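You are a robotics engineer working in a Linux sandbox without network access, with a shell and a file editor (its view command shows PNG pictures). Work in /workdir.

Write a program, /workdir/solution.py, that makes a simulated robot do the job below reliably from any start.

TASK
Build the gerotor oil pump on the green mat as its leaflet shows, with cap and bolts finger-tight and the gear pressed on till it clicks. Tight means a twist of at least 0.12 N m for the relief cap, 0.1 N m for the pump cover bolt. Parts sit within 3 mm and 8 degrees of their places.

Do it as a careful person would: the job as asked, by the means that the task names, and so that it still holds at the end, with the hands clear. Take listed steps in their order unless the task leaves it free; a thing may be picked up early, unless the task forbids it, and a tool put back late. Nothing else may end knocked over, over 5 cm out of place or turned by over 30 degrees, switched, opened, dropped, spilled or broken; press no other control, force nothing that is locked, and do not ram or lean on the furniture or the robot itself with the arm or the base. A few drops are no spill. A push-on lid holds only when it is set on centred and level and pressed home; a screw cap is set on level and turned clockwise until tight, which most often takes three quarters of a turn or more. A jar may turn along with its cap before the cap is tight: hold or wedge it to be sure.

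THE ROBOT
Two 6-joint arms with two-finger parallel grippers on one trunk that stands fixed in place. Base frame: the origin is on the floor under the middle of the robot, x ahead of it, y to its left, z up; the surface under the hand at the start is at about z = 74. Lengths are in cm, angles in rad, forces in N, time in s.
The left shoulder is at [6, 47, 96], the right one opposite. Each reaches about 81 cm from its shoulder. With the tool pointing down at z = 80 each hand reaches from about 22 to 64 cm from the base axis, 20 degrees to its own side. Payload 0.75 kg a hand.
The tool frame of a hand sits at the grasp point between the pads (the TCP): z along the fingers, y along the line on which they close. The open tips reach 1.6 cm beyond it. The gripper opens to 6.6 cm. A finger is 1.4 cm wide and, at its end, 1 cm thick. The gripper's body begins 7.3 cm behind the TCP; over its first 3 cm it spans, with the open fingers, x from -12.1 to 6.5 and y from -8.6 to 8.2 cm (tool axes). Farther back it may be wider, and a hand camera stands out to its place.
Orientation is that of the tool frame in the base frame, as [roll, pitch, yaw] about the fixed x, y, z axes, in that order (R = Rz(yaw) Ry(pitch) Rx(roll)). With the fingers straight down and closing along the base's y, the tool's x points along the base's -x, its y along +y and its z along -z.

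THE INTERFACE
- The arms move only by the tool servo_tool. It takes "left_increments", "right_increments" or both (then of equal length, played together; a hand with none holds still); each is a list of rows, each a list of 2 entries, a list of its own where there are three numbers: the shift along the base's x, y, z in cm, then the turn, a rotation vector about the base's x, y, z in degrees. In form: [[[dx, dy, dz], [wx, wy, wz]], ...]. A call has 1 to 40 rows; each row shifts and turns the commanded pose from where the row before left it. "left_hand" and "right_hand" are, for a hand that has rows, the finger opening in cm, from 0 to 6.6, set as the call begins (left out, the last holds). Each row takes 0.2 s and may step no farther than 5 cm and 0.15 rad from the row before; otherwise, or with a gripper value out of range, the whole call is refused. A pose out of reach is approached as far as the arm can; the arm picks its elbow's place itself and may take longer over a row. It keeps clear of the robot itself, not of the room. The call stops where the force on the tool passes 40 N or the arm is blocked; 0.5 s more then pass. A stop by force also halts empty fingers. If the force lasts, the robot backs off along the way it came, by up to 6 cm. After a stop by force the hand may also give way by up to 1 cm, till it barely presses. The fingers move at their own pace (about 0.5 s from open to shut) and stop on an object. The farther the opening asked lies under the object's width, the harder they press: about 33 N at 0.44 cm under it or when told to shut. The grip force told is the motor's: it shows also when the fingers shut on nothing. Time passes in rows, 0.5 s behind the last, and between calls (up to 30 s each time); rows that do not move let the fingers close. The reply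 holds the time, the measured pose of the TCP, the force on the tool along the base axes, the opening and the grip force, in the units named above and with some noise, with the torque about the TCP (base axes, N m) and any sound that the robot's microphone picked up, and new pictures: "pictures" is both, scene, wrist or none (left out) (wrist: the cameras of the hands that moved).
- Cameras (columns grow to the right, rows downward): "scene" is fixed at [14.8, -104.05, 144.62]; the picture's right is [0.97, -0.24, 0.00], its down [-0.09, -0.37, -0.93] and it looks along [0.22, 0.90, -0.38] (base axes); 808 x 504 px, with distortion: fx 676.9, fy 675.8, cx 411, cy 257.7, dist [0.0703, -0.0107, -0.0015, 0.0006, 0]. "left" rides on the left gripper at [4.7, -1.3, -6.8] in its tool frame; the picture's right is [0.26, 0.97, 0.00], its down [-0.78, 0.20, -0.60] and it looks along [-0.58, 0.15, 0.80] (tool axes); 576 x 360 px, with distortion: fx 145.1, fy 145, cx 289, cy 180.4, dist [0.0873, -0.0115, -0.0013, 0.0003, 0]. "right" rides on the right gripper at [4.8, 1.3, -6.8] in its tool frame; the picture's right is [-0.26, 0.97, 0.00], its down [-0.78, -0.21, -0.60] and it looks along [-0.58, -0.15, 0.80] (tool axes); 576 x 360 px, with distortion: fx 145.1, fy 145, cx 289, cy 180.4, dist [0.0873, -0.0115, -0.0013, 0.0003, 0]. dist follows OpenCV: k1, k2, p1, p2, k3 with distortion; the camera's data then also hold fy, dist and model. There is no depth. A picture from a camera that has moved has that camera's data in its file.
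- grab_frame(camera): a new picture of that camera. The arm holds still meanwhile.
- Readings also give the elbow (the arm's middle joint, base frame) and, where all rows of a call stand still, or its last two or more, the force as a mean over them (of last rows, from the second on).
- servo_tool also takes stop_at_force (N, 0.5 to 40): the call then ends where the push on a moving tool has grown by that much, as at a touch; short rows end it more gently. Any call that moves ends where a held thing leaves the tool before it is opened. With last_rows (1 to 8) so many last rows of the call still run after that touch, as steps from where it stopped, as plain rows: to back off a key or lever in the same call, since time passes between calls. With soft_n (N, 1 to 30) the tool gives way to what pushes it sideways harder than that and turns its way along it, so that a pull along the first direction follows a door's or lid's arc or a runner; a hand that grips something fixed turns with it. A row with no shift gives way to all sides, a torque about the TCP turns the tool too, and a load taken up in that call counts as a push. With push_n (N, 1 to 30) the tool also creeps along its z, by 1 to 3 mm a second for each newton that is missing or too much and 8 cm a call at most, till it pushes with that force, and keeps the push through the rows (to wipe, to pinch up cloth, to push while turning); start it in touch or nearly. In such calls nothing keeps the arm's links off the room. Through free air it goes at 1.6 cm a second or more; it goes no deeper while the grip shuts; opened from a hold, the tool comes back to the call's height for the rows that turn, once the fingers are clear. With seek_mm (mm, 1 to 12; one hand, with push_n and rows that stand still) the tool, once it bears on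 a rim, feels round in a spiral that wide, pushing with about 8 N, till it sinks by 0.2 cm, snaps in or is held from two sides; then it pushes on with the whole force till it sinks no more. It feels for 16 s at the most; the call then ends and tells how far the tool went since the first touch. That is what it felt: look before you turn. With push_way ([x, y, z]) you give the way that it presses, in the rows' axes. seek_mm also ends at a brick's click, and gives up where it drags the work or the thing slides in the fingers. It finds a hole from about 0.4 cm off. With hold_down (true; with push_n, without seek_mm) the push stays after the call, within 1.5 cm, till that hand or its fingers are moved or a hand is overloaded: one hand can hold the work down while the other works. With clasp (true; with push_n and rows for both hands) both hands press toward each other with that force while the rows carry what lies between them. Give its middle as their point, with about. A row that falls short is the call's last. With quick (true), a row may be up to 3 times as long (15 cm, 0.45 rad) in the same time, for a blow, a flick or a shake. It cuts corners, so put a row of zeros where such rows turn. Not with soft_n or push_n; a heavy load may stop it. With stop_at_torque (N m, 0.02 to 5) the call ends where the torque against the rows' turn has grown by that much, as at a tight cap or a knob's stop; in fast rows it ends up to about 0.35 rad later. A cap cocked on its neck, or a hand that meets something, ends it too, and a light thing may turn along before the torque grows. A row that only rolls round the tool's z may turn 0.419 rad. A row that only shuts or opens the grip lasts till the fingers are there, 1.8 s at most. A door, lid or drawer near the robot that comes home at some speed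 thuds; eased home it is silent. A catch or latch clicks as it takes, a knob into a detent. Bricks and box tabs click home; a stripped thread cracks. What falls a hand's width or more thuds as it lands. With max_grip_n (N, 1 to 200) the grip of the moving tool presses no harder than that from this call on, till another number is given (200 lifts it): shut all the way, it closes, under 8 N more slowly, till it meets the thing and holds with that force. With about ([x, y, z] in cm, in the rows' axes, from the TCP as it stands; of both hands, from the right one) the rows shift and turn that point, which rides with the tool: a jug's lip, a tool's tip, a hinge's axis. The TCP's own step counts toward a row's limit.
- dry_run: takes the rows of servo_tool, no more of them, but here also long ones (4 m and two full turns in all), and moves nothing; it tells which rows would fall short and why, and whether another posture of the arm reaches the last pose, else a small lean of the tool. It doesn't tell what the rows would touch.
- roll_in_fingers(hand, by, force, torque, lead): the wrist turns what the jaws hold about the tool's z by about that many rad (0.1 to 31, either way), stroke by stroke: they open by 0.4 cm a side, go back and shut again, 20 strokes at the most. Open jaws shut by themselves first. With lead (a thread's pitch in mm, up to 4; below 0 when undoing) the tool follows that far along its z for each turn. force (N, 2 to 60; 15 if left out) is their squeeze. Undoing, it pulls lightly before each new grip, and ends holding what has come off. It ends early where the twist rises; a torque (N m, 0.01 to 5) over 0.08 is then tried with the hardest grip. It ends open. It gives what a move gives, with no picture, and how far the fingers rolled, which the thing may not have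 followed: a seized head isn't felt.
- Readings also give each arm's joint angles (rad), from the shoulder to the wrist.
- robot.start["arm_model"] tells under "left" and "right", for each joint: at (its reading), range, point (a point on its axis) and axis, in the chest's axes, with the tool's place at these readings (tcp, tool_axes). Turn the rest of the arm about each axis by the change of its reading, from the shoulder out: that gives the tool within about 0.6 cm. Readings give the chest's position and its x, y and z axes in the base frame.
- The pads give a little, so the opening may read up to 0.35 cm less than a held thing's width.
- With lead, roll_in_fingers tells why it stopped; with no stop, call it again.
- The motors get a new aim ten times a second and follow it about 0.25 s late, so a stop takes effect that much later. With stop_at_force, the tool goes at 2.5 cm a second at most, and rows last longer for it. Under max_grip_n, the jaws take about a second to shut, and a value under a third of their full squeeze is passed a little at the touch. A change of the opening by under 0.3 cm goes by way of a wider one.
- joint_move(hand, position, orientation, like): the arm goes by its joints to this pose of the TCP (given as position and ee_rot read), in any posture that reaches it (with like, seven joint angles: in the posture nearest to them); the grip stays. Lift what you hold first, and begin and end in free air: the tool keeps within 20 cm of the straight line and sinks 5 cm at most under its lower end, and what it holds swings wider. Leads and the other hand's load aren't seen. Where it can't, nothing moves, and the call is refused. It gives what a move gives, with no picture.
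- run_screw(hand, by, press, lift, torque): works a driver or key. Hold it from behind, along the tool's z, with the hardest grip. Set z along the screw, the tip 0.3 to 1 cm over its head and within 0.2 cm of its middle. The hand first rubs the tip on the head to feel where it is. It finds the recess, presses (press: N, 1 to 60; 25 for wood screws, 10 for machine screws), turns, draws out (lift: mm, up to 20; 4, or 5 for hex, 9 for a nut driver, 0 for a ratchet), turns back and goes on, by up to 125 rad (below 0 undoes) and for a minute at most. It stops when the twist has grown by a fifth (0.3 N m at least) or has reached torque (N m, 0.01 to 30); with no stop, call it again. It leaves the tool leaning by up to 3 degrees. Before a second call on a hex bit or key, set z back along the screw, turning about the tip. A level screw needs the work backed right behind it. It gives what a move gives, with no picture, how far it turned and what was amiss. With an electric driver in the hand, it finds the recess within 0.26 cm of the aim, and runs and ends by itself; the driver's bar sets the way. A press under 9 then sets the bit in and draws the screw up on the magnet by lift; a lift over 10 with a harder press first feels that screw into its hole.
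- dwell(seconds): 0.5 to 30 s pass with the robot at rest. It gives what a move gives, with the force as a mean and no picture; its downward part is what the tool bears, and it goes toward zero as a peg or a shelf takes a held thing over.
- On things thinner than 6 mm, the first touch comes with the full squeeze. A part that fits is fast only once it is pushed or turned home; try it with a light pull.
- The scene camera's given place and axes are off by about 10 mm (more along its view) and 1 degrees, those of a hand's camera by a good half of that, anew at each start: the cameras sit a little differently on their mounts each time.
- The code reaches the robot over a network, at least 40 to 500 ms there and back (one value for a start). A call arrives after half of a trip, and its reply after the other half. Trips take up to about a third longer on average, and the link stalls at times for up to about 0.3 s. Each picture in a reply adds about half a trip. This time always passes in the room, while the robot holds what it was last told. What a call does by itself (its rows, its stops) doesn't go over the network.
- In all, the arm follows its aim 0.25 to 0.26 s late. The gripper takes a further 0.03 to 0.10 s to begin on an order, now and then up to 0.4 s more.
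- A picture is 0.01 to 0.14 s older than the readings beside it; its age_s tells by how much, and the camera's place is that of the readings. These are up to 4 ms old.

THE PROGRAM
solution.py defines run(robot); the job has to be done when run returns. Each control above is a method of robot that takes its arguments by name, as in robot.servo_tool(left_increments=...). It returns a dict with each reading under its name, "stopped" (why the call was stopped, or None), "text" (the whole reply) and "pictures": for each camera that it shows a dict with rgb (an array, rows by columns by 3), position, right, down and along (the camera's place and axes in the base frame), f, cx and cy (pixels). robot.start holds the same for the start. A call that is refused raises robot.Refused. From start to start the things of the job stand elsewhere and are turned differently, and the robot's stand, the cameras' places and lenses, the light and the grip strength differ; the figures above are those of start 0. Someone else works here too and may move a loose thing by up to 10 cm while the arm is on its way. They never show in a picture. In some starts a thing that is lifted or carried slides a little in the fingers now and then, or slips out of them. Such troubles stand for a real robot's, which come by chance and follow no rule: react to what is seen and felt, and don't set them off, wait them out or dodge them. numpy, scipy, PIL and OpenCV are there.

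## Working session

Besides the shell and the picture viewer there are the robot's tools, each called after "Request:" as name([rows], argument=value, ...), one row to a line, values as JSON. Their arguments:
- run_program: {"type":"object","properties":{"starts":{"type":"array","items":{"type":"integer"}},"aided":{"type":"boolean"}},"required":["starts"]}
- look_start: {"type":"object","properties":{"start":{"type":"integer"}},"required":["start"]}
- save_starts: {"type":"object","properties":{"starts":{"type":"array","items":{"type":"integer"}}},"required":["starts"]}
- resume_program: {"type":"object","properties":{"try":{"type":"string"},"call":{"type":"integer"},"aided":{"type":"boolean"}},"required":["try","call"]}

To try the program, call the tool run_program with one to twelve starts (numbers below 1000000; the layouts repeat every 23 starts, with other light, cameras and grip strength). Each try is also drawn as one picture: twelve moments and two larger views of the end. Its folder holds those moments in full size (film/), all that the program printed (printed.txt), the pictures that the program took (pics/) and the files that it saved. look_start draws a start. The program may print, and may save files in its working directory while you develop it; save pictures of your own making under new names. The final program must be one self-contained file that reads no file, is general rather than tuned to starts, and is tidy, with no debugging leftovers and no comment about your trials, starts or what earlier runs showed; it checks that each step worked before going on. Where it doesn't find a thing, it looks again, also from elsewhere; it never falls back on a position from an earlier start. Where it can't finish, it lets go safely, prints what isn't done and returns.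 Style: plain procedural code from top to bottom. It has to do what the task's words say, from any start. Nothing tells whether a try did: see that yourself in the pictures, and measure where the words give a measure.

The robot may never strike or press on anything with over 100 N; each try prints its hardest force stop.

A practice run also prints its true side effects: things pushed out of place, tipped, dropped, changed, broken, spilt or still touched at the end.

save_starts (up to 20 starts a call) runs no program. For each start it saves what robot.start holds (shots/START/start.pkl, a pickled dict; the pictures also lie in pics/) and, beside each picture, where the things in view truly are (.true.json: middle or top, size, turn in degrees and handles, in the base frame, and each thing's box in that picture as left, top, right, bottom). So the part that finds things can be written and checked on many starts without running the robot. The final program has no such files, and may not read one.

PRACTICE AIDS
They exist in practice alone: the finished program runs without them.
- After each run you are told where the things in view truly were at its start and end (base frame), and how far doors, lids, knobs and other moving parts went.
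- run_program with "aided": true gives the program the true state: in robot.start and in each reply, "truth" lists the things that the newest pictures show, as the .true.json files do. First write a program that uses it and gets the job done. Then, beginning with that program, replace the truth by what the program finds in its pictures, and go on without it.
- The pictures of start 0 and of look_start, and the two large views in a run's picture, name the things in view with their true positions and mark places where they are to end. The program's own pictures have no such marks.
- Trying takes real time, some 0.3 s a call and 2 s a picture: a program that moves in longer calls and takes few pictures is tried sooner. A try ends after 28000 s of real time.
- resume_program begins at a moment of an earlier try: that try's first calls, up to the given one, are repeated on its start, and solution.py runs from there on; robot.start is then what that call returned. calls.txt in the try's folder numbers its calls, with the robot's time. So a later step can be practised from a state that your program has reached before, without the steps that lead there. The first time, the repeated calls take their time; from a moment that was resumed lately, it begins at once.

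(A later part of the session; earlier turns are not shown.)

```bash
cd /workdir; cat src/s6_move.py src/s7_plan.py
```

```text
# ---------------------------------------------------------------- moving an arm
# A joint follows its aim only outside a dead band. Its sag is the middle of that band, its slack the aim's place in it.

DOWN = np.diag([-1.0, 1.0, -1.0])
STIFFNESS = np.array([4300, 21000, 45000, 2000, 3700, 1900])
ROLL = np.eye(6)[5]
WIDE, WRIST, ARM = 6.6, 20.0, 60.6


def restate(hand, aim):
    """Commands an aim outright. Rows only tell changes, and the robot's own sum of them drifts."""
    arm, pose = world[hand], forward(world[hand]["chain"], aim)[0]
    arm["aim"], angles = aim, Rotation.from_matrix(pose[:3, :3]).as_euler("xyz")
    with suppress(world["robot"].Refused):
        take_readings(world["robot"].joint_move(hand=hand, position=pose[:3, 3].tolist(), orientation=angles.tolist(),
                                                like=list(arm["angles"])))


def rows_along(chain, path):
    """(row, joints) for steps along a path of joint angles, none longer than a row may be."""
    rows = []
    for start, end in zip(path, path[1:]):
        step = gap(forward(chain, start)[0], forward(chain, end)[0]).round(9)
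        if length(step[:3]) > 4.8 or length(step[3:]) > (0.145 if (end - start)[:5].any() else 0.4):
            rows += rows_along(chain, [start, (start + end) / 2, end])
        else:
            rows.append(([step[:3].tolist(), np.degrees(step[3:]).tolist()], end))
    return rows


def drive(hand, path, opening=None, **options):
    """Leads the joints' aim along a path, one row for each of its points."""
    arm = world[hand]
    rows = rows_along(arm["chain"], [arm["aim"], *path])
    if opening is not None:
        options[hand + "_hand"] = float(np.clip(opening, 0, WIDE))
    for first in range(0, len(rows), 40):
        increments, aims = zip(*rows[first:first + 40])
        reply = world["robot"].servo_tool(**{hand + "_increments": list(increments)}, **options)
        take_readings(reply)
        arm["aim"], world["heard"] = aims[-1], world["heard"] + str(reply.get("heard") or "")
        if reply["stopped"]:
            restate(hand, arm["joints"])
        for name in children_of(hand):
            if arm["opening"] < 0.5 or "left the tool" in (reply["stopped"] or ""):
                stand(name, upright(*where(name)[:2, 3], MAT, yaw_of(where(name))), (1.0, 0.2))
                raise RuntimeError(f"the {name} slipped out of the fingers")
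        if reply["stopped"]:
            break
    return reply


def pause(hand, rows=1, opening=None, **options):
    return drive(hand, [world[hand]["aim"]] * rows, opening, **options)


def slack_of(hand):
    return world[hand]["aim"] - world[hand]["joints"] - world[hand]["sag"]


def tool_pose(tips, facing, tilt=0.0):
    """The tool with its fingertips at a point, its camera looking along a heading and its fingers tilted that way."""
    return frame(tips, turn(UP * facing) @ turn((0, -tilt, 0)) @ DOWN) @ frame(-TIP)


def facing_of(tools):
    return np.arctan2(-tools[..., 0, 1], tools[..., 1, 1])


def from_shoulder(hand, point):
    """How far a point lies from the shoulder, level, and along which heading."""
    x, y = point[:2] - world[hand]["chain"]["points"][1, :2]
    return np.hypot(x, y), np.arctan2(y, x)


def postures(hand, tools):
    """For any number of tool poses: how far the wrist is from the shoulder, and the rough joint angles, elbow up."""
    across, ahead = tools[..., :3, 1], tools[..., :3, 2]
    wrist = tools[..., :3, 3] - WRIST * ahead - world[hand]["chain"]["points"][1]
    stretch = np.linalg.norm(wrist, axis=-1)
    bearing, rise = np.arctan2(wrist[..., 1], wrist[..., 0]), np.arcsin(wrist[..., 2] / stretch)
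    bend = np.arccos(np.minimum(stretch / ARM, 1))
    forearm = np.stack([np.cos(bend - rise) * np.cos(bearing), np.cos(bend - rise) * np.sin(bearing), np.sin(rise - bend)], -1)
    side = np.stack([-np.sin(bearing), np.cos(bearing), 0 * bearing], -1)
    hinge = np.cross(forearm, ahead)
    return stretch, np.stack([-bearing, np.pi / 2 - 0.2 - rise - bend, 2 * bend + 0.2,
                              np.arctan2(-(side * ahead).sum(-1), (side * hinge).sum(-1)),
                              np.arccos(np.clip((forearm * ahead).sum(-1), -1, 1)),
                              np.arctan2((np.cross(hinge, ahead) * across).sum(-1), (hinge * across).sum(-1))], -1)


def joints_for(hand, goal):
    """The readings at which the tool truly stands at the goal, or None if the arm can't get there."""
    arm = world[hand]
    goal = goal @ inverse(world["pose"][hand + " play"] @ world["pose"][hand])
    joints = solve_joints(arm["chain"], goal, postures(hand, goal)[1] + [0, -0.02, 0.04, 0, 0, 0])
    if joints is None:
        return None
    joints = joints - arm["error"]
    low, high = arm["chain"]["range"].T
    return joints if (joints > low + 0.08).all() and (joints < high - 0.01).all() else None


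def turn_joints(hand, change, pace=2.5, free=True, **options):
    """Turns the joints by so much, taking up their slack first. A move in free air shows where their bands end."""
    arm = world[hand]
    start, way = arm["joints"], np.sign(change) * (np.abs(change) > 1e-4)
    first = arm["aim"] + way * np.maximum(0, 0.9 * arm["band"] - way * slack_of(hand))
    poses = [forward(arm["chain"], first + change * share)[0] for share in np.linspace(0, 1, 7)]
    steps = np.array([gap(pose, after) for pose, after in zip(poses, poses[1:])])
    count = int(6 * max(np.linalg.norm(steps[:, :3], axis=1).max() / pace, np.linalg.norm(steps[:, 3:], axis=1).max() / 0.1)) + 1
    reply = drive(hand, [first + change * row / count for row in range(int(count < 4), count + 1)], **options)
    if reply["stopped"]:
        raise RuntimeError(f"the {hand} arm was stopped: {reply['stopped']}")
    if free:
        moved, slack, band = way * (arm["joints"] - start), slack_of(hand), arm["band"]
        trust = np.clip(moved / 0.05, 0.4, 1) * (moved > 0.004)
        surprise = slack - np.clip(slack + trust * (way * band - slack), -band, band)
        if np.abs(change).max() < 0.08:
            arm["band"] = np.clip(band + way * surprise / 2, 0.85 * BAND, 1.45 * BAND)
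        arm["sag"] = arm["sag"] + surprise - way * (arm["band"] - band)
    return reply


def move(hand, goal, **options):
    joints = joints_for(hand, goal)
    if joints is None:
        raise RuntimeError(f"the {hand} arm can't reach a pose")
    return turn_joints(hand, joints - world[hand]["joints"], **options)


def miss_of(hand, goal, point=TIP):
    """The shift that a point of the tool lacks, and the turn that the tool lacks, to a goal."""
    return gap(where(hand) @ frame(point), goal @ frame(point))


def rates_at(hand, point=TIP):
    """The shift of a point of the tool, and the tool's turn, for a step of each joint."""
    pose, rates = forward(world[hand]["chain"], world[hand]["joints"] + world[hand]["error"])
    rates[:3] += np.cross(rates[3:].T, pose[:3, :3] @ point).T
    return rates


def joint_steps(hand, step, allowed, point, sticky):
    """The joints' change for a step of a point of the tool. Sticky joints are left alone where the others can do."""
    step, rates = step / allowed, rates_at(hand, point) / allowed[:, None]
    change = np.linalg.solve(rates.T @ rates + np.eye(6), rates.T @ step)
    for joint in sticky:
        others = rates * (np.arange(6) != joint)
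        without = np.linalg.solve(others.T @ others + np.eye(6), others.T @ step)
        if length(others @ without - step) < 0.75:
            rates, change = others, without
    return change


def settle(hand, goal, point=TIP, tolerance=0.06, level=0.3, tries=5):
    """Creeps up on a goal in free air until a point of the tool is within the tolerance of its place sideways.
    The shoulder, which sticks the most, always comes from above."""
    allowed = np.array([tolerance, tolerance, level, 0.022, 0.022, tolerance / 6])
    for _ in range(tries):
        miss = miss_of(hand, goal, point)
        if max(length(miss[:2]) / tolerance, np.abs(miss / allowed).max()) < 1:
            return
        change = joint_steps(hand, miss, allowed, point, (1, 2, 5, 3, 0))
        if length(miss[3:]) > 0.3:
            move(hand, goal)
        elif change[1] < -1e-4:
            turn_joints(hand, change + np.array([0, -0.025, 0, 0, 0.025, 0]))
            move(hand, goal, pace=0.6)
        else:
            turn_joints(hand, 0.85 * change)


def pressure(hand):
    """With how many newtons the hand presses down, by how far its aim lies beyond the dead bands."""
    rates, slack, band = rates_at(hand)[2], slack_of(hand), world[hand]["band"]
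    return -rates @ (slack - np.clip(slack, -band, band)) / (rates ** 2 / STIFFNESS).sum()


def pressing_aim(hand, force):
    """The aim at which the hand, where it stands, presses straight down with this force."""
    arm, rates = world[hand], rates_at(hand)[2]
    return arm["joints"] + arm["sag"] - force * rates / STIFFNESS - np.sign(force * rates) * arm["band"] * (np.abs(rates) > 12)


def press(hand, force):
    """Presses down with about this force. A reading far beyond it shows that the arm sags more than was thought."""
    for _ in range(2):
        reply = drive(hand, np.linspace(world[hand]["aim"], pressing_aim(hand, force), 3 + int(force / 4))[1:])
        surplus = reply[hand + "_force"][2] - force - 7
        if not force or surplus < 4:
            break
        world[hand]["sag"] = world[hand]["sag"] + surplus * rates_at(hand)[2] / STIFFNESS
    return reply


def lower(hand, goal, point=TIP, force=4.0):
    """Goes down to a goal in short steps, or till it presses with this force. Tells how far it stays above the goal."""
    for _ in range(20):
        miss = miss_of(hand, goal, point)
        if miss[2] > -0.12 or pressure(hand) > force:
            break
        step = np.r_[0.8 * miss[:2], max(0.75 * miss[2], -0.5), 0.5 * miss[3:5], 0.7 * miss[5]]
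        change = joint_steps(hand, step, np.array([0.04, 0.04, 0.08, 0.015, 0.015, 0.01]), point, (2, 5, 3, 0))
        turn_joints(hand, change, pace=0.3, free=False)
    return -miss_of(hand, goal, point)[2]
# ---------------------------------------------------------------- reach and room

REACH = 59.0
CORNERS = np.array([(x, side * y, z) for side in (-1, 1) for x, y, z in ((7, 2.8, -6.5), (-12.3, 3, -9.5), (0, 8.7, -7.2))])


def tilt_of(tools):
    return np.arccos(np.clip(-tools[..., 2, 2], -1, 1))


def awkwardness(hand, tools):
    """A cost for each of any number of tool poses; endless where the arm can't go or the gripper meets the mat."""
    stretch, joints = postures(hand, tools)
    twist, pitch, roll = np.abs(joints[..., 3]), joints[..., 4], np.abs(joints[..., 5])
    lowest = tools[..., 2, 3] + (tools[..., 2, :3] @ CORNERS.T).min(-1)
    possible = (stretch < REACH) & (stretch > 24) & (pitch > 0.25) & (pitch < 2) & (twist < 1.9) & (roll < 2.4)
    possible &= (lowest > MAT + 0.8) & (joints[..., 1] < 1.18)
    cost = 2 * tilt_of(tools) + 0.4 * twist + 0.2 * roll + 2 * np.maximum(0, 0.6 - pitch) + 0.1 * np.maximum(0, stretch - 56)
    cost += 10 * np.maximum(0, joints[..., 1] - 1.1)
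    return np.where(possible, cost, np.inf)


def raised(hand, tool, height):
    """The tool so much higher, and drawn toward the shoulder if it would be out of reach there."""
    tool = frame(UP * height) @ tool
    stretch, joints = postures(hand, tool)
    return frame(-1.1 * max(0.0, stretch - REACH - 0.4) * heading(-joints[0])) @ tool


def points_on(names):
    return np.vstack([np.zeros((0, 3))] + [carry(where(name), shape_of(name)["rims"][::3]) for name in names])


def standing(skip=()):
    """The things that are known and not in a hand."""
    return [name for name in THINGS if known(name) and name not in skip and world["parent"][name] not in HANDS]


def obstacles(skip=()):
    return np.vstack([world["walls"], points_on(standing(skip))])


def room_round(tool, boxes, points):
    """The least distance from boxes in the tool's frame to the points."""
    local = carry(inverse(tool), points)
    local = local[(np.abs(local - (-2, 0, -7)) < (14, 12, 17)).all(1), None]
    outside = np.maximum(np.maximum(boxes[:, :, 0] - local, local - boxes[:, :, 1]), 0)
    return np.sqrt((outside ** 2).sum(2).min(initial=81))


def best_of(hand, tools, costs, boxes, points, onward=None):
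    """The cost and the index of the best of these tool poses, with heed to the room round the gripper,
    also on its way through any onward shifts."""
    costs, best = costs + awkwardness(hand, tools), (np.inf, None)
    for index in np.argsort(costs)[:150]:
        if costs[index] >= best[0]:
            break
        shifts = np.zeros((1, 3)) if onward is None else np.linspace(0, onward[index], 1 + int(np.ceil(length(onward[index]))))
        room = min(room_round(frame(shift) @ tools[index], boxes, points) for shift in shifts)
        cost = costs[index] + 0.5 / min(room + 1e-6, 2) - 0.25
        if room > 0.25 and cost < best[0]:
            best = cost, index
    return best


def travel(hand, goal, opening=None):
    """Goes up, across and down to a pose in free air, no higher than it takes to clear everything on the way."""
    arm, start, points = world[hand], where(hand), obstacles()
    boxes = gripper_boxes(max(arm["opening"], opening or 0))
    for name in children_of(hand):
        outline = carry(world["pose"][name], shape_of(name)["rims"])
        boxes = np.vstack([boxes, np.c_[outline.min(0), outline.max(0)][None]])
    ways = []
    for level in max(start[2, 3], goal[2, 3]) + np.arange(0, 14, 1.5):
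        ends = [raised(hand, pose, level - pose[2, 3]) for pose in (start, goal)]
        joints = [joints_for(hand, pose) for pose in ends]
        if joints[0] is None or joints[1] is None:
            continue
        tools = np.array([forward(arm["chain"], step + arm["error"])[0] for step in np.linspace(*joints, 16)])
        lowest = tools[:, 2, 3] + (tools[:, None, 2, :3, None] * boxes).min(3).sum(2).min(1)
        room = min(lowest.min() - MAT, *(room_round(tool, boxes, points) for tool in tools))
        ways.append((room - 0.03 * level, level, ends))
        if room > 1.5:
            break
    if not ways:
        raise RuntimeError(f"the {hand} arm has no way to go")
    _, level, ends = max(ways, key=lambda way: way[0])
    restate(hand, arm["aim"])
    if level > start[2, 3] + 0.5:
        move(hand, ends[0], pace=1.5)
    if level > goal[2, 3] + 0.5:
        move(hand, ends[1], opening=opening)
    move(hand, goal, pace=2.5 if level <= goal[2, 3] + 0.5 else 1.5, opening=opening)


def side_of(hand):
    return 1 if hand == "left" else -1


def park(hand):
    travel(hand, tool_pose((24, 34 * side_of(hand), MAT + 30), -0.7 * side_of(hand)))


def call_on(hand):
    """Only one arm is over the mat at a time."""
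    if world["working"] != hand:
        park(HANDS[hand == "left"])
        world["working"] = hand

# ---------------------------------------------------------------- grips and places

TILTS = np.array([0, 0.13, 0.25, 0.36, 0.47, 0.58, 0.69, 0.8])
# For each kind: the fingertips' height on it, its width there, the degrees between facings, and the cost of fitting it aslant.
HOLDS = {"outer rotor": (0.8, 5.5, 15, 12), "inner rotor": (2.1, 1.2, 15, 4), "plunger": (0.85, 1.2, 12, 5),
         "spring": (1.35, 1.1, 15, 4), "gear": (1.05, 2.18, 15, 4), "cap": (0.95, 2.17, 15, 6), "bolt": (0.6, 1.3, 60, 4),
         "cover": (0.85, 2.76, 15, 4), "body": (1.6, 1.1, 0, 0)}
# Masses in kg, and the moment in kg cm, with that of the arm itself, that a shoulder lifts with some to spare.
MASSES, STRENGTH = {"body": 0.35, "outer rotor": 0.14, "inner rotor": 0.12, "gear": 0.12, "cover": 0.11}, 143.0


def lying(pose):
    return lean_of(pose) > 1.2


def propped(pose):
    return 0.25 < lean_of(pose) <= 1.2


def grip_at(point, facing, tilt):
    return tool_pose(point + 0.35 * abs(np.sin(tilt)) * UP + 0.3 * np.sin(tilt) * heading(facing), facing, tilt)


def wall_grips():
    """The grips astride the body's wall in which the fingers keep clear of its ears, its ports and its tower."""
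    def clear(grip, opening, least):
        points = carry(inverse(grip), bulk)
        hulls = [ConvexHull(solid).equations for solid in finger_solids(opening)]
        return all((points @ planes[:, :3].T + planes[:, 3]).max(1).min() > least for planes in hulls)
    bulk, grips = SHAPES["body"]["bulk"][SHAPES["body"]["bulk"][:, 2] > 1.5], []
    for angle in np.radians([-149, -90, -31, *range(34, 67, 8), *range(114, 147, 8)]):
        point = heading(angle) * (3.43 + ECCENTRIC * np.cos(angle) / 2) + UP * HOLDS["body"][0]
        grips += [grip_at(point, angle + side * np.pi / 2, tilt) for side in (-1, 1) for tilt in TILTS]
    return np.array([grip for grip in grips if clear(grip, 2.0, -0.1) and clear(grip, 2.8, 0.0)])


WALL_GRIPS = wall_grips()


def grips_of(name, pose):
    """The tool's poses, in the part's own frame, for all grips on a part that rests as this pose does."""
    height, _, step, _ = HOLDS[kind_of(name)]
    if name == "body":
        return WALL_GRIPS
    if lying(pose) or propped(pose):
        above = np.arctan2(pose[2, 1], pose[2, 0])
        ways = [(above + np.pi * (side > 0), side * (lean_of(pose) - tilt)) for side in (-1, 1) for tilt in TILTS]
    else:
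        ways = [(facing, tilt) for facing in np.radians(range(0, 360, step)) for tilt in TILTS]
    grips = np.array([grip_at(UP * height, facing, tilt) for facing, tilt in ways])
    tools = pose @ grips
    lowest = tools[:, 2, 3] + tools[:, 2, :3] @ TIP - 0.5 * np.abs(tools[:, 2, 0])
    floor = carry(pose, shape_of(name)["rims"])[:, 2].min()
    grips[:, :3, 3] += np.maximum(0, max(MAT + 0.15, floor + 0.3 * (floor > MAT + 2)) - lowest)[:, None] * pose[2, :3]
    return grips


def opening_for(name):
    return min(WIDE, HOLDS[kind_of(name)][1] + 1.4)


def drags_for(hand, name, tools):
    """How far a part has to be drawn toward the shoulder before that is strong enough to lift it with each of these grips."""
    shoulder = world[hand]["chain"]["points"][1, :2]
    wrist, tips = (np.linalg.norm(tools[..., :2, 3] - back * tools[..., :2, 2] - shoulder, axis=-1) for back in (WRIST, 0))
    elbow = ARM / 2 * np.sin(postures(hand, tools)[1][..., 1] + 0.2)
    moment = 1.17 * elbow + 1.14 * wrist + 0.53 * tips + MASSES.get(name, 0) * from_shoulder(hand, where(name)[:3, 3])[0]
    return (moment - STRENGTH) / 2.4


def inward(hand, name):
    return -heading(from_shoulder(hand, where(name)[:3, 3])[1])


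def free_run(hand, name):
    """How far a part can be drawn over the mat toward the shoulder without meeting another."""
    steps = np.arange(0, 13, 0.5)
    places = np.array([frame(step * inward(hand, name)) @ where(name) for step in steps])
    room = clearances(name, places, obstacles([name] + children_of(name)))
    return steps[np.cumprod(room > min(1.2, room[0] - 0.01)).sum() - 1] * (world["parent"][name] is None)


def lane_of(hand, name, least=1):
    """Points on a part all along the way that it has to be drawn before it can be lifted."""
    tools = where(name) @ grips_of(name, where(name))
    drag = drags_for(hand, name, tools)[np.isfinite(awkwardness(hand, tools))].min(initial=12)
    return np.vstack([points_on([name]) + step * inward(hand, name) for step in np.arange(0, max(drag + 1, least))])


def widened(points, margin):
    return np.vstack([points] + [points + margin * heading(angle) for angle in np.arange(8) * np.pi / 4])


def loose_near(points, distance, skip):
    """The loose parts within a level distance of any of the points, the nearest first."""
    gaps = {name: clearances(name, where(name)[None], points)[0] for name in children_of(None) if name in SEATS and name != skip}
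    return [name for name in sorted(gaps, key=gaps.get) if gaps[name] < distance]


def best_grip(hand, name, grips, costs):
    """The cost and the index of the best grip on a part. Grips beside the cap's flats, or like failed ones, count as worse."""
    tools = where(name) @ grips
    drags, run = drags_for(hand, name, tools), free_run(hand, name)
    costs = costs + 0.25 * np.maximum(0, drags + 1) + np.where(drags < run + 2.5, np.maximum(0, drags - run), np.inf)
    if name == "cap" and not lying(where(name)):
        costs = costs + 8 * np.abs(wrap(facing_of(grips), np.pi / 3))
    for failed in world["failed"]:
        costs = costs + 1.0 * (np.linalg.norm((tools - failed) * (1, 1, 1, 0.2), axis=(1, 2)) < 0.7)
    points = obstacles([name] + children_of(name) + [world["parent"][name]])
    onward = np.clip(drags, 0, run)[:, None] * inward(hand, name)
    return best_of(hand, tools, costs, gripper_boxes(opening_for(name)), points, onward)


def pump_at(site):
    """Points on the finished pump."""
    return carry(site, np.vstack([shape_of(name)["rims"][::5] + seat for name, seat in {"body": 0, **SEATS}.items()]))


def hemmed_in(site):
    """The loose parts that neither hand would get at, on account of the finished pump at this site."""
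    def free(name, points):
        tools, boxes = where(name) @ grips_of(name, where(name)), gripper_boxes(opening_for(name)) + (-0.3, 0.3)
        return any(best_of(hand, tools, 0, boxes, points)[1] is not None for hand in HANDS)
    fixed = obstacles(["body"] + [name for name in SEATS if name not in RACK_HOLES])
    return [name for name in children_of(None)
            if name in SEATS and not free(name, np.vstack([fixed, pump_at(site)])) and free(name, fixed)]


def seats_of(name):
    """The poses on the body, as it is believed to be, in which a part may end up."""
    x, y, z = SEATS[name]
    yaws = np.arange(18) * np.pi / 9
    if name == "inner rotor":
        yaws = 1.25 * yaw_of(world["pose"]["outer rotor"]) + np.arange(4) * np.pi / 2
    if name == "cover":
        yaws = (0, np.pi)
    return np.array([upright(x, y, z, yaw) for yaw in yaws])


def fitting_costs(name, grips):
    """How awkward it is for the main hand to fit a part with each of these grips."""
    cost = HOLDS[kind_of(name)][3] * tilt_of(grips)
    if world["parent"].get("outer rotor") != "body" and name != "outer rotor":
        return cost
    return cost + awkwardness(world["main"], (where("body") @ seats_of(name))[:, None] @ grips).min(0)


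def headroom(points):
    """How far points on the mat lie from the leaflet at the height of the gripper's body."""
    return cKDTree(world["walls"][np.abs(world["walls"][:, 2] - MAT - 15) < 2, :2]).query(points)[0]


def site_costs(hand, places):
    """How ill a hand can work from straight above on a body at each of these places."""
    points = (places @ np.array([[*SEATS[name], 1] for name in ("cap", "bolt 1", "bolt 2", "gear")]).T)[:, :2].transpose(0, 2, 1)
    far = np.linalg.norm(points - world[hand]["chain"]["points"][1, :2], axis=2)
    free = headroom(points).min(1)
    cost = 0.25 * np.maximum(0, far.max(1) - 53) + 0.2 * np.maximum(0, 34 - far.min(1)) + 0.3 * np.maximum(0, 16 - free)
    return np.where((far.max(1) < 57) & (far.min(1) > 26) & (free > 13.5), cost, 12 + far.max(1) / 4)


def place_costs(name, places):
    """What it would still take to fit a part that rested, in like manner, at each of these places."""
    hand = world["main"]
    if name == "body":
        costs, grips = site_costs(hand, places), WALL_GRIPS[tilt_of(WALL_GRIPS) > 0.5]
        return costs + (costs > 12) * np.minimum(np.min([awkwardness(hand, places @ grip) for grip in grips], axis=0), 5)
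    grips = grips_of(name, places[0])
    costs = np.min([awkwardness(hand, places @ grip) + cost for grip, cost in zip(grips, fitting_costs(name, grips))], axis=0)
    costs += 0.3 * np.maximum(0, 18 - headroom(places[:, :2, 3]))
    return np.minimum(costs, 12 + np.linalg.norm(places[:, :2, 3] - world[hand]["chain"]["points"][1, :2], axis=1) / 4)


def footprints(name, places):
    outline = shape_of(name)["rims"] @ places[0, :3, :3].T
    outline = outline[np.argmax(outline[:, :2] @ ring(1, count=20).T, axis=0)] @ places[0, :3, :3]
    return (places[:, :2, :3] @ np.vstack([outline, outline / 2]).T + places[:, :2, 3:]).transpose(0, 2, 1)


def clearances(name, places, points):
    return cKDTree(points[:, :2]).query(footprints(name, places))[0].min(1)


def mat_places(name, rest):
    """A grid of places wholly on the green mat for a part that rests like this pose."""
    pose, half = world["mat"]
    steps = [np.linspace(-size, size, int(size / 0.9)) for size in half]
    spots = np.array([pose @ frame((x, y, 0)) for x in steps[0] for y in steps[1]])
    turns = np.array([upright(0, 0, rest[2, 3] - MAT, yaw) @ frame(axes=rest) for yaw in np.arange(12) * np.pi / 6])
    places = (spots[:, None] @ turns).reshape(-1, 4, 4)
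    inside = np.abs((footprints(name, places) - pose[:2, 3]) @ pose[:2, :2]) < half - (1.5 if name == "body" else 0.5)
    return places[inside.all((1, 2))]


def can_stand(name):
    return kind_of(name) not in ("bolt", "inner rotor")


def free_places(name, keep_clear=np.zeros((0, 3))):
    """Places on the mat with room for a part, upright or as it lies, each with what it would cost to go on from there."""
    pose, others = where(name), np.vstack([points_on(standing([name] + children_of(name))), keep_clear])
    rests = [upright(0, 0, MAT)] * can_stand(name)
    if lying(pose) or (not rests and world["parent"][name] in HANDS):
        rests.append(frame(UP * (MAT - points_on([name])[:, 2].min())) @ pose)
    found, costs, least = [np.zeros((0, 4, 4))], [np.zeros(0)], 2.6 if name == "body" else 1.7
    for rest in rests:
        places = mat_places(name, rest)
        room = clearances(name, places, others)
        places, room = places[room > least], room[room > least]
        if len(places):
            found.append(places)
            costs.append(place_costs(name, places) + 2.5 / np.minimum(room, 6) + 3 * np.maximum(0, 2.6 - room))
    places = np.concatenate(found)
    return places, np.concatenate(costs) + 0.015 * np.linalg.norm(places[:, :3, 3] - pose[:3, 3], axis=1)


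def best_place(hand, name, grip, places, costs):
    return best_of(hand, places @ grip, costs, gripper_boxes(opening_for(name)), obstacles([name] + children_of(name)))


def best_shift(name, keep_clear=np.zeros((0, 3))):
    """(cost, hand, grip, place) for the best way to set a part down elsewhere."""
    (places, costs), grips, best = free_places(name, keep_clear), grips_of(name, where(name)), (np.inf, None, None, None)
    for hand in HANDS:
        onward = np.array([(awkwardness(hand, places @ grip) + costs).min(initial=np.inf) if possible else np.inf
                           for grip, possible in zip(grips, np.isfinite(awkwardness(hand, where(name) @ grips)))])
        for _ in range(4):
            cost, index = best_grip(hand, name, grips, onward)
            if index is None or cost >= best[0]:
                break
            rest_cost, place = best_place(hand, name, grips[index], places, costs)
            cost += rest_cost - onward[index] + 0.5 * (hand != world["main"])
            if cost < best[0]:
                best = cost, hand, grips[index], places[place]
            onward[index] = np.inf
    return best


def best_site(hand, bother=1.5):
    """(cost, place, parts in the way) for where this hand had best build the pump, if it is such a bother to move the body."""
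    places = np.concatenate([where("body")[None], mat_places("body", upright(0, 0, MAT))])
    elsewhere = np.arange(len(places)) > 0
    needed = np.where(elsewhere, 2.7, 2.0)
    costs = site_costs(hand, places) + np.where(clearances("body", places, points_on(["rack"])) > needed, 0, np.inf)
    loose = [name for name in standing(["body", "rack"]) if world["parent"][name] is None]
    blocked = np.reshape([clearances("body", places, points_on([name])) < needed for name in loose], (len(loose), len(places)))
    costs += 1.5 * blocked.sum(0) + bother * elsewhere
    best = np.argmin(costs)
    return costs[best], places[best], [name for name, hit in zip(loose, blocked[:, best]) if hit]


def choose_arm():
    """The arm that builds the pump is the one that gets best at the rack, the parts and a site for the body."""
    costs = {}
    for hand in HANDS:
        costs[hand] = best_site(hand)[0] + 6 * world["balked"].count(hand)
        costs[hand] += 6 * np.isinf(awkwardness(hand, where("body") @ WALL_GRIPS)).all()
        for name in SEATS:
            grips = grips_of(name, where(name))
            cost = (awkwardness(hand, where(name) @ grips) + HOLDS[kind_of(name)][3] * tilt_of(grips)).min()
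            costs[hand] += min(cost, 30 if name in RACK_HOLES else 3)
    world["main"] = min(HANDS, key=costs.get)
```

```bash
cd /workdir; cat src/s9_job.py src/s9z_run.py
```

```text
# ---------------------------------------------------------------- handling a part

# The height on the body at which a part begins to enter, how far it is led in, and how far will do.
ENTRIES = {"outer rotor": (BODY_TOP, 0.55, 0.3), "inner rotor": (BODY_TOP, 1.4, 1.05), "plunger": (NECK_TOP, 0.6, 0.33),
           "spring": (NECK_TOP, 1.1, 0.7), "cap": (NECK_TOP + 0.5, 0.85, 0.66), "bolt": (BODY_TOP + PLATE + 1.5, 0.8, 0.48),
           "cover": (POCKET_FLOOR + SHAFT_TOP, 4.15, 3.75), "gear": (POCKET_FLOOR + SHAFT_TOP, 1.9, 1.2)}


def expect(hand, name, shift):
    """Measures a thing that may have moved a little since it was last seen. Gives all the things that are seen."""
    doubt(name, [shift, shift, 0, 0, 0, shift / 6], LEVEL)
    seen = look(hand)
    if name not in seen:
        raise RuntimeError(f"the {name} is not where it was")
    return seen


def withdraw(hand, heights=(0.8, 4), pace=0.8):
    start = where(hand)
    for height in heights:
        move(hand, raised(hand, start, height), pace=pace)


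def descend(hand, name, goal, hover):
    """Lowers the open fingers round a part. They come down anew if the arm has sunk or strayed from the goal."""
    for _ in range(3):
        settle(hand, raised(hand, goal, hover), tolerance=0.1)
        if lower(hand, goal) > 0.35:
            raise RuntimeError(f"the fingers met something on their way to the {name}")
        press(hand, 0)
        miss = miss_of(hand, goal)
        if abs(miss[2]) < 0.23 and length(miss[:2]) < 0.25:
            break


def check_hold(view, name):
    """Measures a held part anew, as it may have slid, swung or spun between the fingertips. Tells whether it is seen.
    On a small part a swing or a shift along the line of sight can't be made out, so it is taken only to slide."""
    tool, large = where(view["hand"]), paint_of(name) == GREY
    turns, droop = name in ("body", "cover", "inner rotor", "cap"), 0.03 if name in ("body", "cover") else 0.006
    tips = carry(inverse(world["pose"][name]), TIP)
    shifts = (0.02, 0.02, 0.12) if large else (0.008, 0.008, 0.07)
    doubt(name, [*shifts, droop, droop, 0.04 if turns else 0.01], LEVEL, tips)
    if match(view, name)["score"] > 0.52 and measure(view, name):
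        return True
    if large:
        doubt(name, [0.15, 0.02, 0.2, 2 * droop, 0.06, 0.01], tool, tips)
    slides = np.arange(0, 3.6 if name == "inner rotor" else 1.1, 0.5 if large else 0.25)
    slips = np.array([(slide, swing, spin) for slide in slides for swing in (0, -0.22, 0.22)[:1 + 2 * large]
                      for spin in (0, -0.13, 0.13, -0.26, 0.26)[:1 + 4 * turns]])
    pose, down = frame(-TIP) @ world["pose"][name], -tool[2, :3]
    steps = [inverse(pose) @ frame(slide * down, turn(spin * down) @ turn((0, swing, 0))) @ pose for slide, swing, spin in slips]
    return measure_among(view, name, steps, (slips != 0) @ (0.03 if large else 0.1, 0.08, 0.02))


def pick(hand, name, grip):
    def goal(height):
        return raised(hand, where(name) @ grip, height)
    tall = top_of(name)[2] - carry(goal(0), TIP)[2]
    world["astray"].add(name)
    world["failed"].append(goal(0))
    call_on(hand)
    travel(hand, goal(tall + 2.5), opening_for(name))
    expect(hand, name, 0.15)
    move(hand, goal(min(tall, 1.3) + 0.6), pace=1)
    expect(hand, name, 0.03)
    descend(hand, name, goal(0), min(tall, 1.3) + 0.6)
    look(hand)
    pause(hand, 3, 0)
    width = HOLDS[kind_of(name)][1]
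    if not 0.85 * width - 0.35 < world[hand]["opening"] < width + 0.45:
        raise RuntimeError(f"the fingers did not get the {name}")
    drag = min(drags_for(hand, name, where(hand)), free_run(hand, name))
    attach(name, hand)
    pose = world["pose"][name]
    displace(name, inverse(pose) @ frame((0, -carry(pose @ grip, TIP)[1], 0)) @ pose)
    doubt(name, [0.04, 0.04, 0.02, 0.005, 0.005, 0.05], where(hand))
    look(hand)
    if drag > 0.3:
        move(hand, frame(drag * inward(hand, name)) @ where(hand), pace=0.7, free=False)
    world[hand]["sag"] = world[hand]["sag"] + 14 * MASSES.get(name, 0) * rates_at(hand, pose[:3, 3])[2] / STIFFNESS
    withdraw(hand, (0.6, 1.8, 3.2) if name in RACK_HOLES else (1.2, 3.5))
    world["failed"].pop()
    check_hold(picture_by(hand), name)


def let_go(hand, name, parent, pose):
    """Opens the fingers and draws back. The part is taken to come to rest at a pose on the parent."""
    press(hand, 0)
    if parent is None:
        stand(name, pose, (0.3, 0.1), 0.002 + 0.05 * lying(pose))
    else:
        set_node(name, parent, pose, [0.04, 0.04, 0.15, 0.01, 0.01, 0.06])
    pause(hand, 3, world[hand]["opening"] + 1.3)
    withdraw(hand)


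def put(hand, name, place):
    def goal(height):
        return raised(hand, place @ inverse(world["pose"][name]), height)
    travel(hand, goal(2))
    view = picture_by(hand)
    check_hold(view, name)
    measure_all(view)
    if lower(hand, goal(-0.3)) > 0.9:
        raise RuntimeError(f"the {name} met something as it was set down")
    let_go(hand, name, None, frame((*where(name)[:2, 3], place[2, 3]), place))
    if name in look(hand) and can_stand(name):
        world["astray"].discard(name)


def set_down(hand, name):
    """Puts a held part on the best free place that the hand can reach with the grip that it has."""
    places, costs = free_places(name)
    index = best_place(hand, name, inverse(world["pose"][name]), places, costs)[1]
    if index is None:
        raise RuntimeError(f"there is no room to set the {name} down")
    put(hand, name, places[index])


def shift(name, plan):
    _, hand, grip, place = plan
    pick(hand, name, grip)
    put(hand, name, place)


def clear_away(names, keep_clear):
    """Moves one of these parts, the one moved the least so far, clear of the given points. Tells whether any could be."""
    for name in sorted(names, key=world["cleared"].count):
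        inspect(name)
        plan = best_shift(name, keep_clear)
        if plan[1]:
            world["cleared"].append(name)
            shift(name, plan)
            return True
    return False


def make_room(name, keep_clear=np.zeros((0, 3))):
    """Moves a neighbour away from a part that can't be brought any nearer."""
    lane = lane_of(min(HANDS, key=lambda hand: from_shoulder(hand, where(name)[:3, 3])[0]), name, 10)
    if not clear_away(loose_near(lane, 8, name), np.vstack([widened(lane[::4], 3), keep_clear])):
        raise RuntimeError(f"there is no way to get at the {name}")


def place_body():
    """Sees to it that the body stands on the mat where the main hand can work on it from straight above."""
    choose_arm()
    bother = 1.5
    for _ in range(9):
        inspect("body")
        _, site, in_the_way = best_site(world["main"], bother)
        stays, present = length(gap(site, where("body"))) < 0.01, place_costs("body", where("body")[None])
        lane = points_on(["body"]) if stays else lane_of(world["main"], "body")
        if clear_away(in_the_way + loose_near(lane, 1.3, "body"), np.vstack([widened(pump_at(site), 1.5), lane])):
            continue
        plan = None if stays else best_shift("body")
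        helps = plan and plan[1] and place_costs("body", plan[3][None]) < max(2, present - 0.4)
        site = plan[3] if helps else where("body") if present < 12 else site
        if clear_away(hemmed_in(site), np.vstack([widened(pump_at(site), 1.5), lane])):
            continue
        if helps:
            shift("body", plan)
            bother += 1
        elif present < 12:
            return
        else:
            make_room("body", widened(pump_at(site), 1.5))
    world["balked"].append(world["main"])
    raise RuntimeError("the body could not be brought within reach")


def fetch(name):
    """Gets a part into the main hand, by way of a nearer place on the mat where that makes it easier to fit."""
    hand = world["main"]
    for _ in range(6):
        if world["parent"][name] is None:
            inspect(name)
        grips = grips_of(name, where(name))
        cost, index = best_grip(hand, name, grips, fitting_costs(name, grips))
        plan = best_shift(name) if cost > 2.5 else (np.inf, None, None, None)
        if index is not None and cost < plan[0] + 0.5:
            return pick(hand, name, grips[index])
        if plan[1] and (length(gap(plan[3], where(name))) > 1.5 or lying(where(name))):
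            shift(name, plan)
        else:
            make_room(name)
    raise RuntimeError(f"the {name} could not be brought within reach")


def choose_seat(hand, name):
    """The way to turn the held part on the body that suits the arm and leaves the body in the camera's sight."""
    seats, (entry, depth, _) = seats_of(name), ENTRIES[kind_of(name)]
    tools = where("body") @ frame(UP * (entry - depth + 0.3 - SEATS[name][2])) @ seats @ inverse(world["pose"][name])
    outward = where("body")[:3, :3] @ (*SEATS[name][:2], 0) / 5
    boxes = np.delete(gripper_boxes(opening_for(name)), [0, 4], axis=0)
    index = best_of(hand, tools, 0.3 + 0.3 * tools[:, :3, 0] @ outward, boxes, obstacles())[1]
    if index is None:
        raise RuntimeError(f"the {name} is held in a way in which it can't be fitted")
    return seats[index]


def insert(name):
    """Leads the held part into its seat, and tries again, a little to the side, where it bears on a rim."""
    hand, (entry, depth, enough) = world["main"], ENTRIES[kind_of(name)]
    chosen, offset, height = choose_seat(hand, name), np.zeros(3), entry

    def seat():
        return min(seats_of(name), key=lambda pose: length(gap(pose, chosen)))

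    def goal(level):
        place = seat()
        if kind_of(name) == "bolt":
            holes = carry(world["pose"]["cover"], [(-EAR, 0, PLATE), (EAR, 0, PLATE)])
            place[:2, 3] += 0.7 * (holes[np.argmax(holes @ place[:3, 3])] - place[:3, 3])[:2]
        return where("body") @ frame(offset + UP * (level - place[2, 3])) @ place @ inverse(world["pose"][name])

    def foot():
        return carry(world["pose"][name], UP * shape_of(name)["bounds"][0, 2])
    travel(hand, raised(hand, goal(entry), 2))
    view = picture_by(hand)
    held = check_hold(view, name)
    doubt("body", [0.25, 0.25, 0, 0, 0, 0.04])
    if "body" not in measure_all(view):
        travel(hand, raised(hand, goal(entry) @ frame((-4, 0, 0)), 2))
        expect(hand, "body", 0.05)
        travel(hand, raised(hand, goal(entry), 2))
    move(hand, goal(entry + 0.5), pace=0.8)
    for attempt in range(5):
        for _ in range(3):
            settle(hand, goal(height + 0.4), foot())
            held |= name in expect(hand, "body", 0.02)
            if length(miss_of(hand, goal(height), foot())[:2]) < 0.07:
                break
        if not held:
            break
        height = entry - depth + lower(hand, goal(entry - depth), foot())
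        if entry - height > enough:
            return seat()
        move(hand, goal(height + 0.6), pace=0.5)
        held = check_hold(picture_by(hand), name)
        doubt("body", [0.1, 0.1, 0, 0, 0, 0.02])
        if name == "inner rotor":
            doubt("outer rotor", [0, 0, 0, 0, 0, 0.05])
        offset = 0.08 * np.sqrt(attempt) * heading(2.4 * attempt)
    if not held:
        withdraw(hand)
        set_down(hand, name)
    raise RuntimeError(f"the {name} did not go in" if held else f"the {name} was not seen to sit well in the fingers")
# ---------------------------------------------------------------- the steps of the leaflet

PITCH, FLAT = 0.125, np.pi / 3
# How far above its seat a part stands before it is screwed or pressed home.
PROUD = {"cap": 0.7, "bolt": 0.72, "gear": 0.3}


def home_of(name):
    return np.array(SEATS[name] if world["parent"][name] == "body" else RACK_HOLES[name][:3, 3])


def height_of(name):
    """How far a part stands above its seat or its hole in the rack."""
    return world["pose"][name][2, 3] - home_of(name)[2]


def stand_home(name, height, yaw, spin):
    """Takes a part to stand upright in its seat or hole, turned by about this yaw and no higher than it can."""
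    proud = PROUD.get(kind_of(name), 0) * (world["parent"][name] == "body")
    pose = upright(*home_of(name) + UP * np.clip(height, 0, 1.1 * proud), yaw)
    set_node(name, world["parent"][name], pose, [0.03, 0.03, 0.03 + 0.08 * proud, 0.003, 0.003, spin])


def shows_home(view, name):
    """Whether a picture shows a part where it is believed to stand on the body or in the rack.
    Only its inner edges count, as the body's own outline looks like that of the cover or a rotor."""
    if not measure(view, world["parent"][name]):
        return False
    share = paint_share(view, name, view["back"] @ relate(view["hand"], name)[0])
    if name == "plunger":
        return share > 0.06
    if not measure_turned(view, name) or share < 0.3 or lean_of(world["pose"][name]) > 0.15:
        return False
    pose, edges = view["back"] @ relate(view["hand"], name)[0], edges_of(view, name)
    score = fit_pose(view, pose, edges[np.hypot(edges[:, 0], edges[:, 1]) < 2.4], 1e4 * np.eye(6), pose, (1.5,))["score"]
    return score > 0.42 and -0.3 < height_of(name) < 0.3 + 1.5 * PROUD.get(kind_of(name), 0)


def check_home(name, slack=0.05):
    """Looks for a part in its seat or hole, give or take some slack, from where the hand is and then from elsewhere."""
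    parent, pose, eyes = world["parent"][name], world["pose"][name], []
    for attempt in range(4):
        set_node(name, parent, pose, [slack, slack, 0.15 + slack, slack / 4, slack / 4, 0.06])
        if parent == "body":
            doubt("body", np.multiply([0.15, 0.15, 0, 0, 0, 0.03], 1 + attempt))
        view = view_of(top_of(name), 11, eyes) if attempt else picture_by(world["working"])
        if view is not None and shows_home(view, name):
            stand_home(name, height_of(name), yaw_of(world["pose"][name]), 0.02)
            return True
    return False


def regain(name):
    """After a mishap, finds the body again, and then the part: in its seat, in the rack or somewhere on the mat."""
    doubt("body", [0.3, 0.3, 0, 0, 0, 0.06])
    view = view_of(top_of("body"), 15)
    if view is None or match(view, "body")["score"] < 0.6 or "body" not in measure_all(view):
        inspect("body") if children_of("body") else place_body()
    if world["parent"][name] in HANDS or (world["parent"][name] is None and name not in world["astray"]):
        return
    last, proud = where(name), frame(UP * PROUD.get(kind_of(name), 0))
    homes = {"body": proud @ seats_of(name)[0], "rack": RACK_HOLES.get(name), world["parent"][name]: world["pose"][name]}
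    for parent in ("body", "rack"):
        if homes.get(parent) is not None and length(gap(where(parent) @ homes[parent], last)[:2]) < 6:
            set_node(name, parent, homes[parent], np.zeros(6))
            if check_home(name, 0.2):
                return
    stand(name, upright(*last[:2, 3], MAT, yaw_of(last)), (1.0, 0.2))
    world["astray"].add(name)


def over_head(hand, name):
    """The tool straight over a part on the body, with the wrist's axis on the seat's, the fingers on two flats,
    and the camera above the body, or one of its ears, as far as the wrist allows."""
    x, y, z = SEATS[name]
    tips = carry(where("body"), (x, y, z + height_of(name) + HOLDS[kind_of(name)][0]))
    bearing = from_shoulder(hand, tips)[1]
    outward = wrap(yaw_of(where("body")) + np.arctan2(y, x) - bearing, 2 * np.pi if x or y else np.pi)
    facing = bearing + np.clip(outward, -1.8, 1.8)
    return tool_pose(tips, facing + wrap(yaw_of(where(name)) - facing, FLAT)) @ frame((0.25, 0, 0))


def tip_height(hand):
    """How far the fingertips are above the body's foot."""
    return carry(relate("body", hand)[0], TIP)[2]


def reach_down(hand, name):
    call_on(hand)
    travel(hand, raised(hand, over_head(hand, name), 3.5), opening_for(name))
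    expect(hand, "body", 0.15)
    move(hand, raised(hand, over_head(hand, name), 1.8), pace=1)
    expect(hand, "body", 0.03)
    descend(hand, name, over_head(hand, name), 1.8)


def take_hold(hand, name):
    """Shuts the fingers on a part that stands on the body. Tells whether they have it where they should."""
    width = HOLDS[kind_of(name)][1]
    drive(hand, [pressing_aim(hand, 0)] * 3, 0)
    return width - 0.35 < world[hand]["opening"] < 1.12 * width


def release(hand, name):
    press(hand, 0)
    pause(hand, 3, opening_for(name))


def roll(hand, angle, pace=0.35, sink=0.0, **options):
    """Turns the wrist, counterclockwise from above, while the hand sinks by so much."""
    aim = world[hand]["aim"]
    change = ROLL * angle + np.linalg.solve(rates_at(hand), np.r_[-sink * UP, 0, 0, 0])
    return drive(hand, np.linspace(aim, aim + change, 2 + int(abs(angle) / pace))[1:], **options)


def twist_of(hand, reply):
    """The torque with which the hand turns clockwise."""
    return -float(np.dot(reply[hand + "_ft_torque"], world[hand]["read"][:3, 2]))


def strain_of(hand):
    """The same torque, judged by how far the wrist trails its aim."""
    return 10 * (world[hand]["joints"] - world[hand]["aim"])[5]


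def tighten(hand):
    """Turns on in small steps. Tells whether the twist that the screw takes comes to well over finger-tight.
    Pressing shifts the torque's reading, so only its rise counts. The turning ends before the head rolls in the fingers."""
    restate(hand, world[hand]["joints"])
    press(hand, 14)
    rest = twist_of(hand, pause(hand, 3)) - strain_of(hand)
    twists, opening = [0.0] * 10, world[hand]["opening"]
    for step in range(16):
        twists.append((twist_of(hand, roll(hand, -0.03, 0.02)) - rest + strain_of(hand)) / 2)
        if max(np.mean(twists[-3:]) - 0.27, np.mean(twists[-6:]) - 0.22, np.mean(twists[-10:]) - 0.18) > 0:
            return True
        if world[hand]["opening"] > opening + 0.1 or (step > 6 and np.mean(twists[-5:]) < 0.12):
            break
    return np.convolve(twists, np.full(4, 0.25)).max() > 0.18


def stroke(hand, name):
    """Turns a cap or bolt that is in the fingers by two thirds of a turn, or till it is tight, and tells if it is.
    The hand presses down on it so that the body doesn't turn along. Fingertips that rub on the body prove nothing."""
    rest = twist_of(hand, press(hand, 11))
    start = world[hand]["joints"][5]
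    reply = roll(hand, -4 * FLAT, 0.105, 2 / 3 * PITCH, stop_at_torque=0.08)
    resisted = (reply["stopped"] or twist_of(hand, reply) > rest + 0.13) and world[hand]["opening"] > 0.9
    tight = resisted and tighten(hand) and tip_height(hand) > TOWER_TOP + 0.2
    height = height_of(name) + (world[hand]["joints"][5] - start) * PITCH / (2 * np.pi)
    stand_home(name, height, facing_of(where(hand)) - yaw_of(where("body")), 0.1)
    return tight


def note_miss(hand, name):
    """What a failed grip tells of a cap or bolt: the fingers were above its head, on a bolt's flange or on the cap's corners."""
    tips, height, opening = tip_height(hand) - SEATS[name][2], height_of(name), world[hand]["opening"]
    if opening < 0.9:
        height = min(height, tips - shape_of(name)["bounds"][1, 2])
    elif opening < 1.75:
        height = max(height, tips - 0.15)
    stand_home(name, height, yaw_of(world["pose"][name]) + FLAT / 3 * (opening > 1.75), 0.15)


def follow_body(hand, name, most):
    """Measures the body, which may have turned along with a screw by up to some angle. Tells whether it is seen."""
    view, pivot, yaws = picture_by(hand), frame(SEATS[name]), np.arange(0, most, 0.07)
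    doubt("body", [0.15, 0.15, 0, 0, 0, 0.04], pivot=SEATS[name])
    steps = [pivot @ upright(0, 0, 0, -yaw) @ inverse(pivot) for yaw in yaws]
    return measure_among(view, "body", steps, yaws / 10) and "body" in measure_all(view)


def screw_in(name):
    hand, arm = world["main"], world[world["main"]]
    reach_down(hand, name)
    for _ in range(26):
        roll(hand, FLAT * np.floor((2.8 - arm["aim"][5]) / FLAT))
        gripped = take_hold(hand, name)
        tight = gripped and stroke(hand, name)
        if not gripped:
            note_miss(hand, name)
        release(hand, name)
        if tight:
            withdraw(hand)
            follow_body(hand, name, 0.6)
            if check_home(name) and height_of(name) < 0.35:
                return
            raise RuntimeError(f"the {name} is stuck above its seat")
        roll(hand, joints_for(hand, over_head(hand, name))[5] - arm["aim"][5])
        if gripped and (follow_body(hand, name, 0.1) or follow_body(hand, name, 0.6)):
            settle(hand, over_head(hand, name), tolerance=0.12, level=0.12, tries=3)
        else:
            reach_down(hand, name)
    raise RuntimeError(f"the {name} did not come tight")


def skew_of(name):
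    return wrap(yaw_of(world["pose"][name]), np.pi)


def true_up(name):
    """Turns the cover on the shaft till its holes stand over those of the body.
    It may turn as the fingers shut, so it is measured while they hold it."""
    hand = world["main"]
    for allowed in (0.035, 0.035, 0.05, 0.07, 0.09):
        if abs(skew_of(name)) < allowed:
            return
        reach_down(hand, name)
        for _ in range(4 * take_hold(hand, name)):
            view = picture_by(hand)
            if not measure_turned(view, name) or name not in measure_all(view) or abs(skew_of(name)) < 0.015:
                break
            turn_joints(hand, -skew_of(name) * ROLL, free=False)
            stand_home(name, 0, yaw_of(world["pose"][name]) - skew_of(name), 0.02)
        release(hand, name)
        withdraw(hand)
        if not check_home(name):
            break
    raise RuntimeError(f"the {name} is not in line with the body")


def press_on(name):
    """Presses the gear down its shaft till it clicks."""
    hand = world["main"]
    reach_down(hand, name)
    if take_hold(hand, name):
        for force in (8, 13, 18, 18):
            press(hand, force)
    release(hand, name)
    withdraw(hand)
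    if "snap" not in world["heard"] or not check_home(name):
        raise RuntimeError(f"the {name} did not click")


def fit(name):
    """Does one step of the leaflet, from whatever state an earlier attempt at it has left."""
    if name == "cap" and world["parent"]["spring"] != "body":
        fit("spring")
    if world["parent"][name] != "body":
        if world["parent"][name] != world["main"]:
            fetch(name)
        world["heard"] = ""
        seat = insert(name)
        let_go(world["main"], name, "body", frame(UP * PROUD.get(kind_of(name), 0)) @ seat)
        if not check_home(name):
            raise RuntimeError(f"the {name} is not seen in its seat")
    finish = {"cap": screw_in, "cover": true_up, "bolt": screw_in, "gear": press_on}.get(kind_of(name))
    if finish:
        finish(name)


def back_off(for_good=False):
    """After a mishap the hand lets go of anything that it isn't carrying and rises.
    It sets down what it carries, unless that is a part which can't stand and will be tried again."""
    hand = world["working"]
    if hand is None:
        return
    press(hand, 0)
    pause(hand, 3, None if children_of(hand) else max(2.5, world[hand]["opening"] + 0.8))
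    withdraw(hand, (2, 7), 1.5)
    for name in children_of(hand):
        if for_good or can_stand(name) or hand != world["main"] or lying(where(name)):
            set_down(hand, name)


def persist(step, *arguments):
    """Tries a step till it works, a few times at most."""
    for attempt in range(9):
        try:
            if attempt:
                back_off()
                if step is fit:
                    regain(*arguments)
                if arguments == ("cap",) and world["parent"]["cap"] != "body":
                    regain("spring")
                for name in world["astray"] & set(children_of(None)):
                    inspect(name)
            step(*arguments)
            return True
        except Exception as trouble:
            print("Trouble:", trouble)
    return False


def run(robot):
    start_world(robot)
    steps = [("finding the kit", survey), ("placing the body", place_body)]
    steps += [(f"fitting the {name}", fit, name) for name in SEATS]
    while steps and persist(*steps[0][1:]):
        steps.pop(0)
    if steps:
        persist(back_off, True)
    if world["working"] is not None:
        persist(park, world["working"])
    print("Not done: " + ", ".join(step[0] for step in steps) + "." if steps else "The pump is built.")
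```

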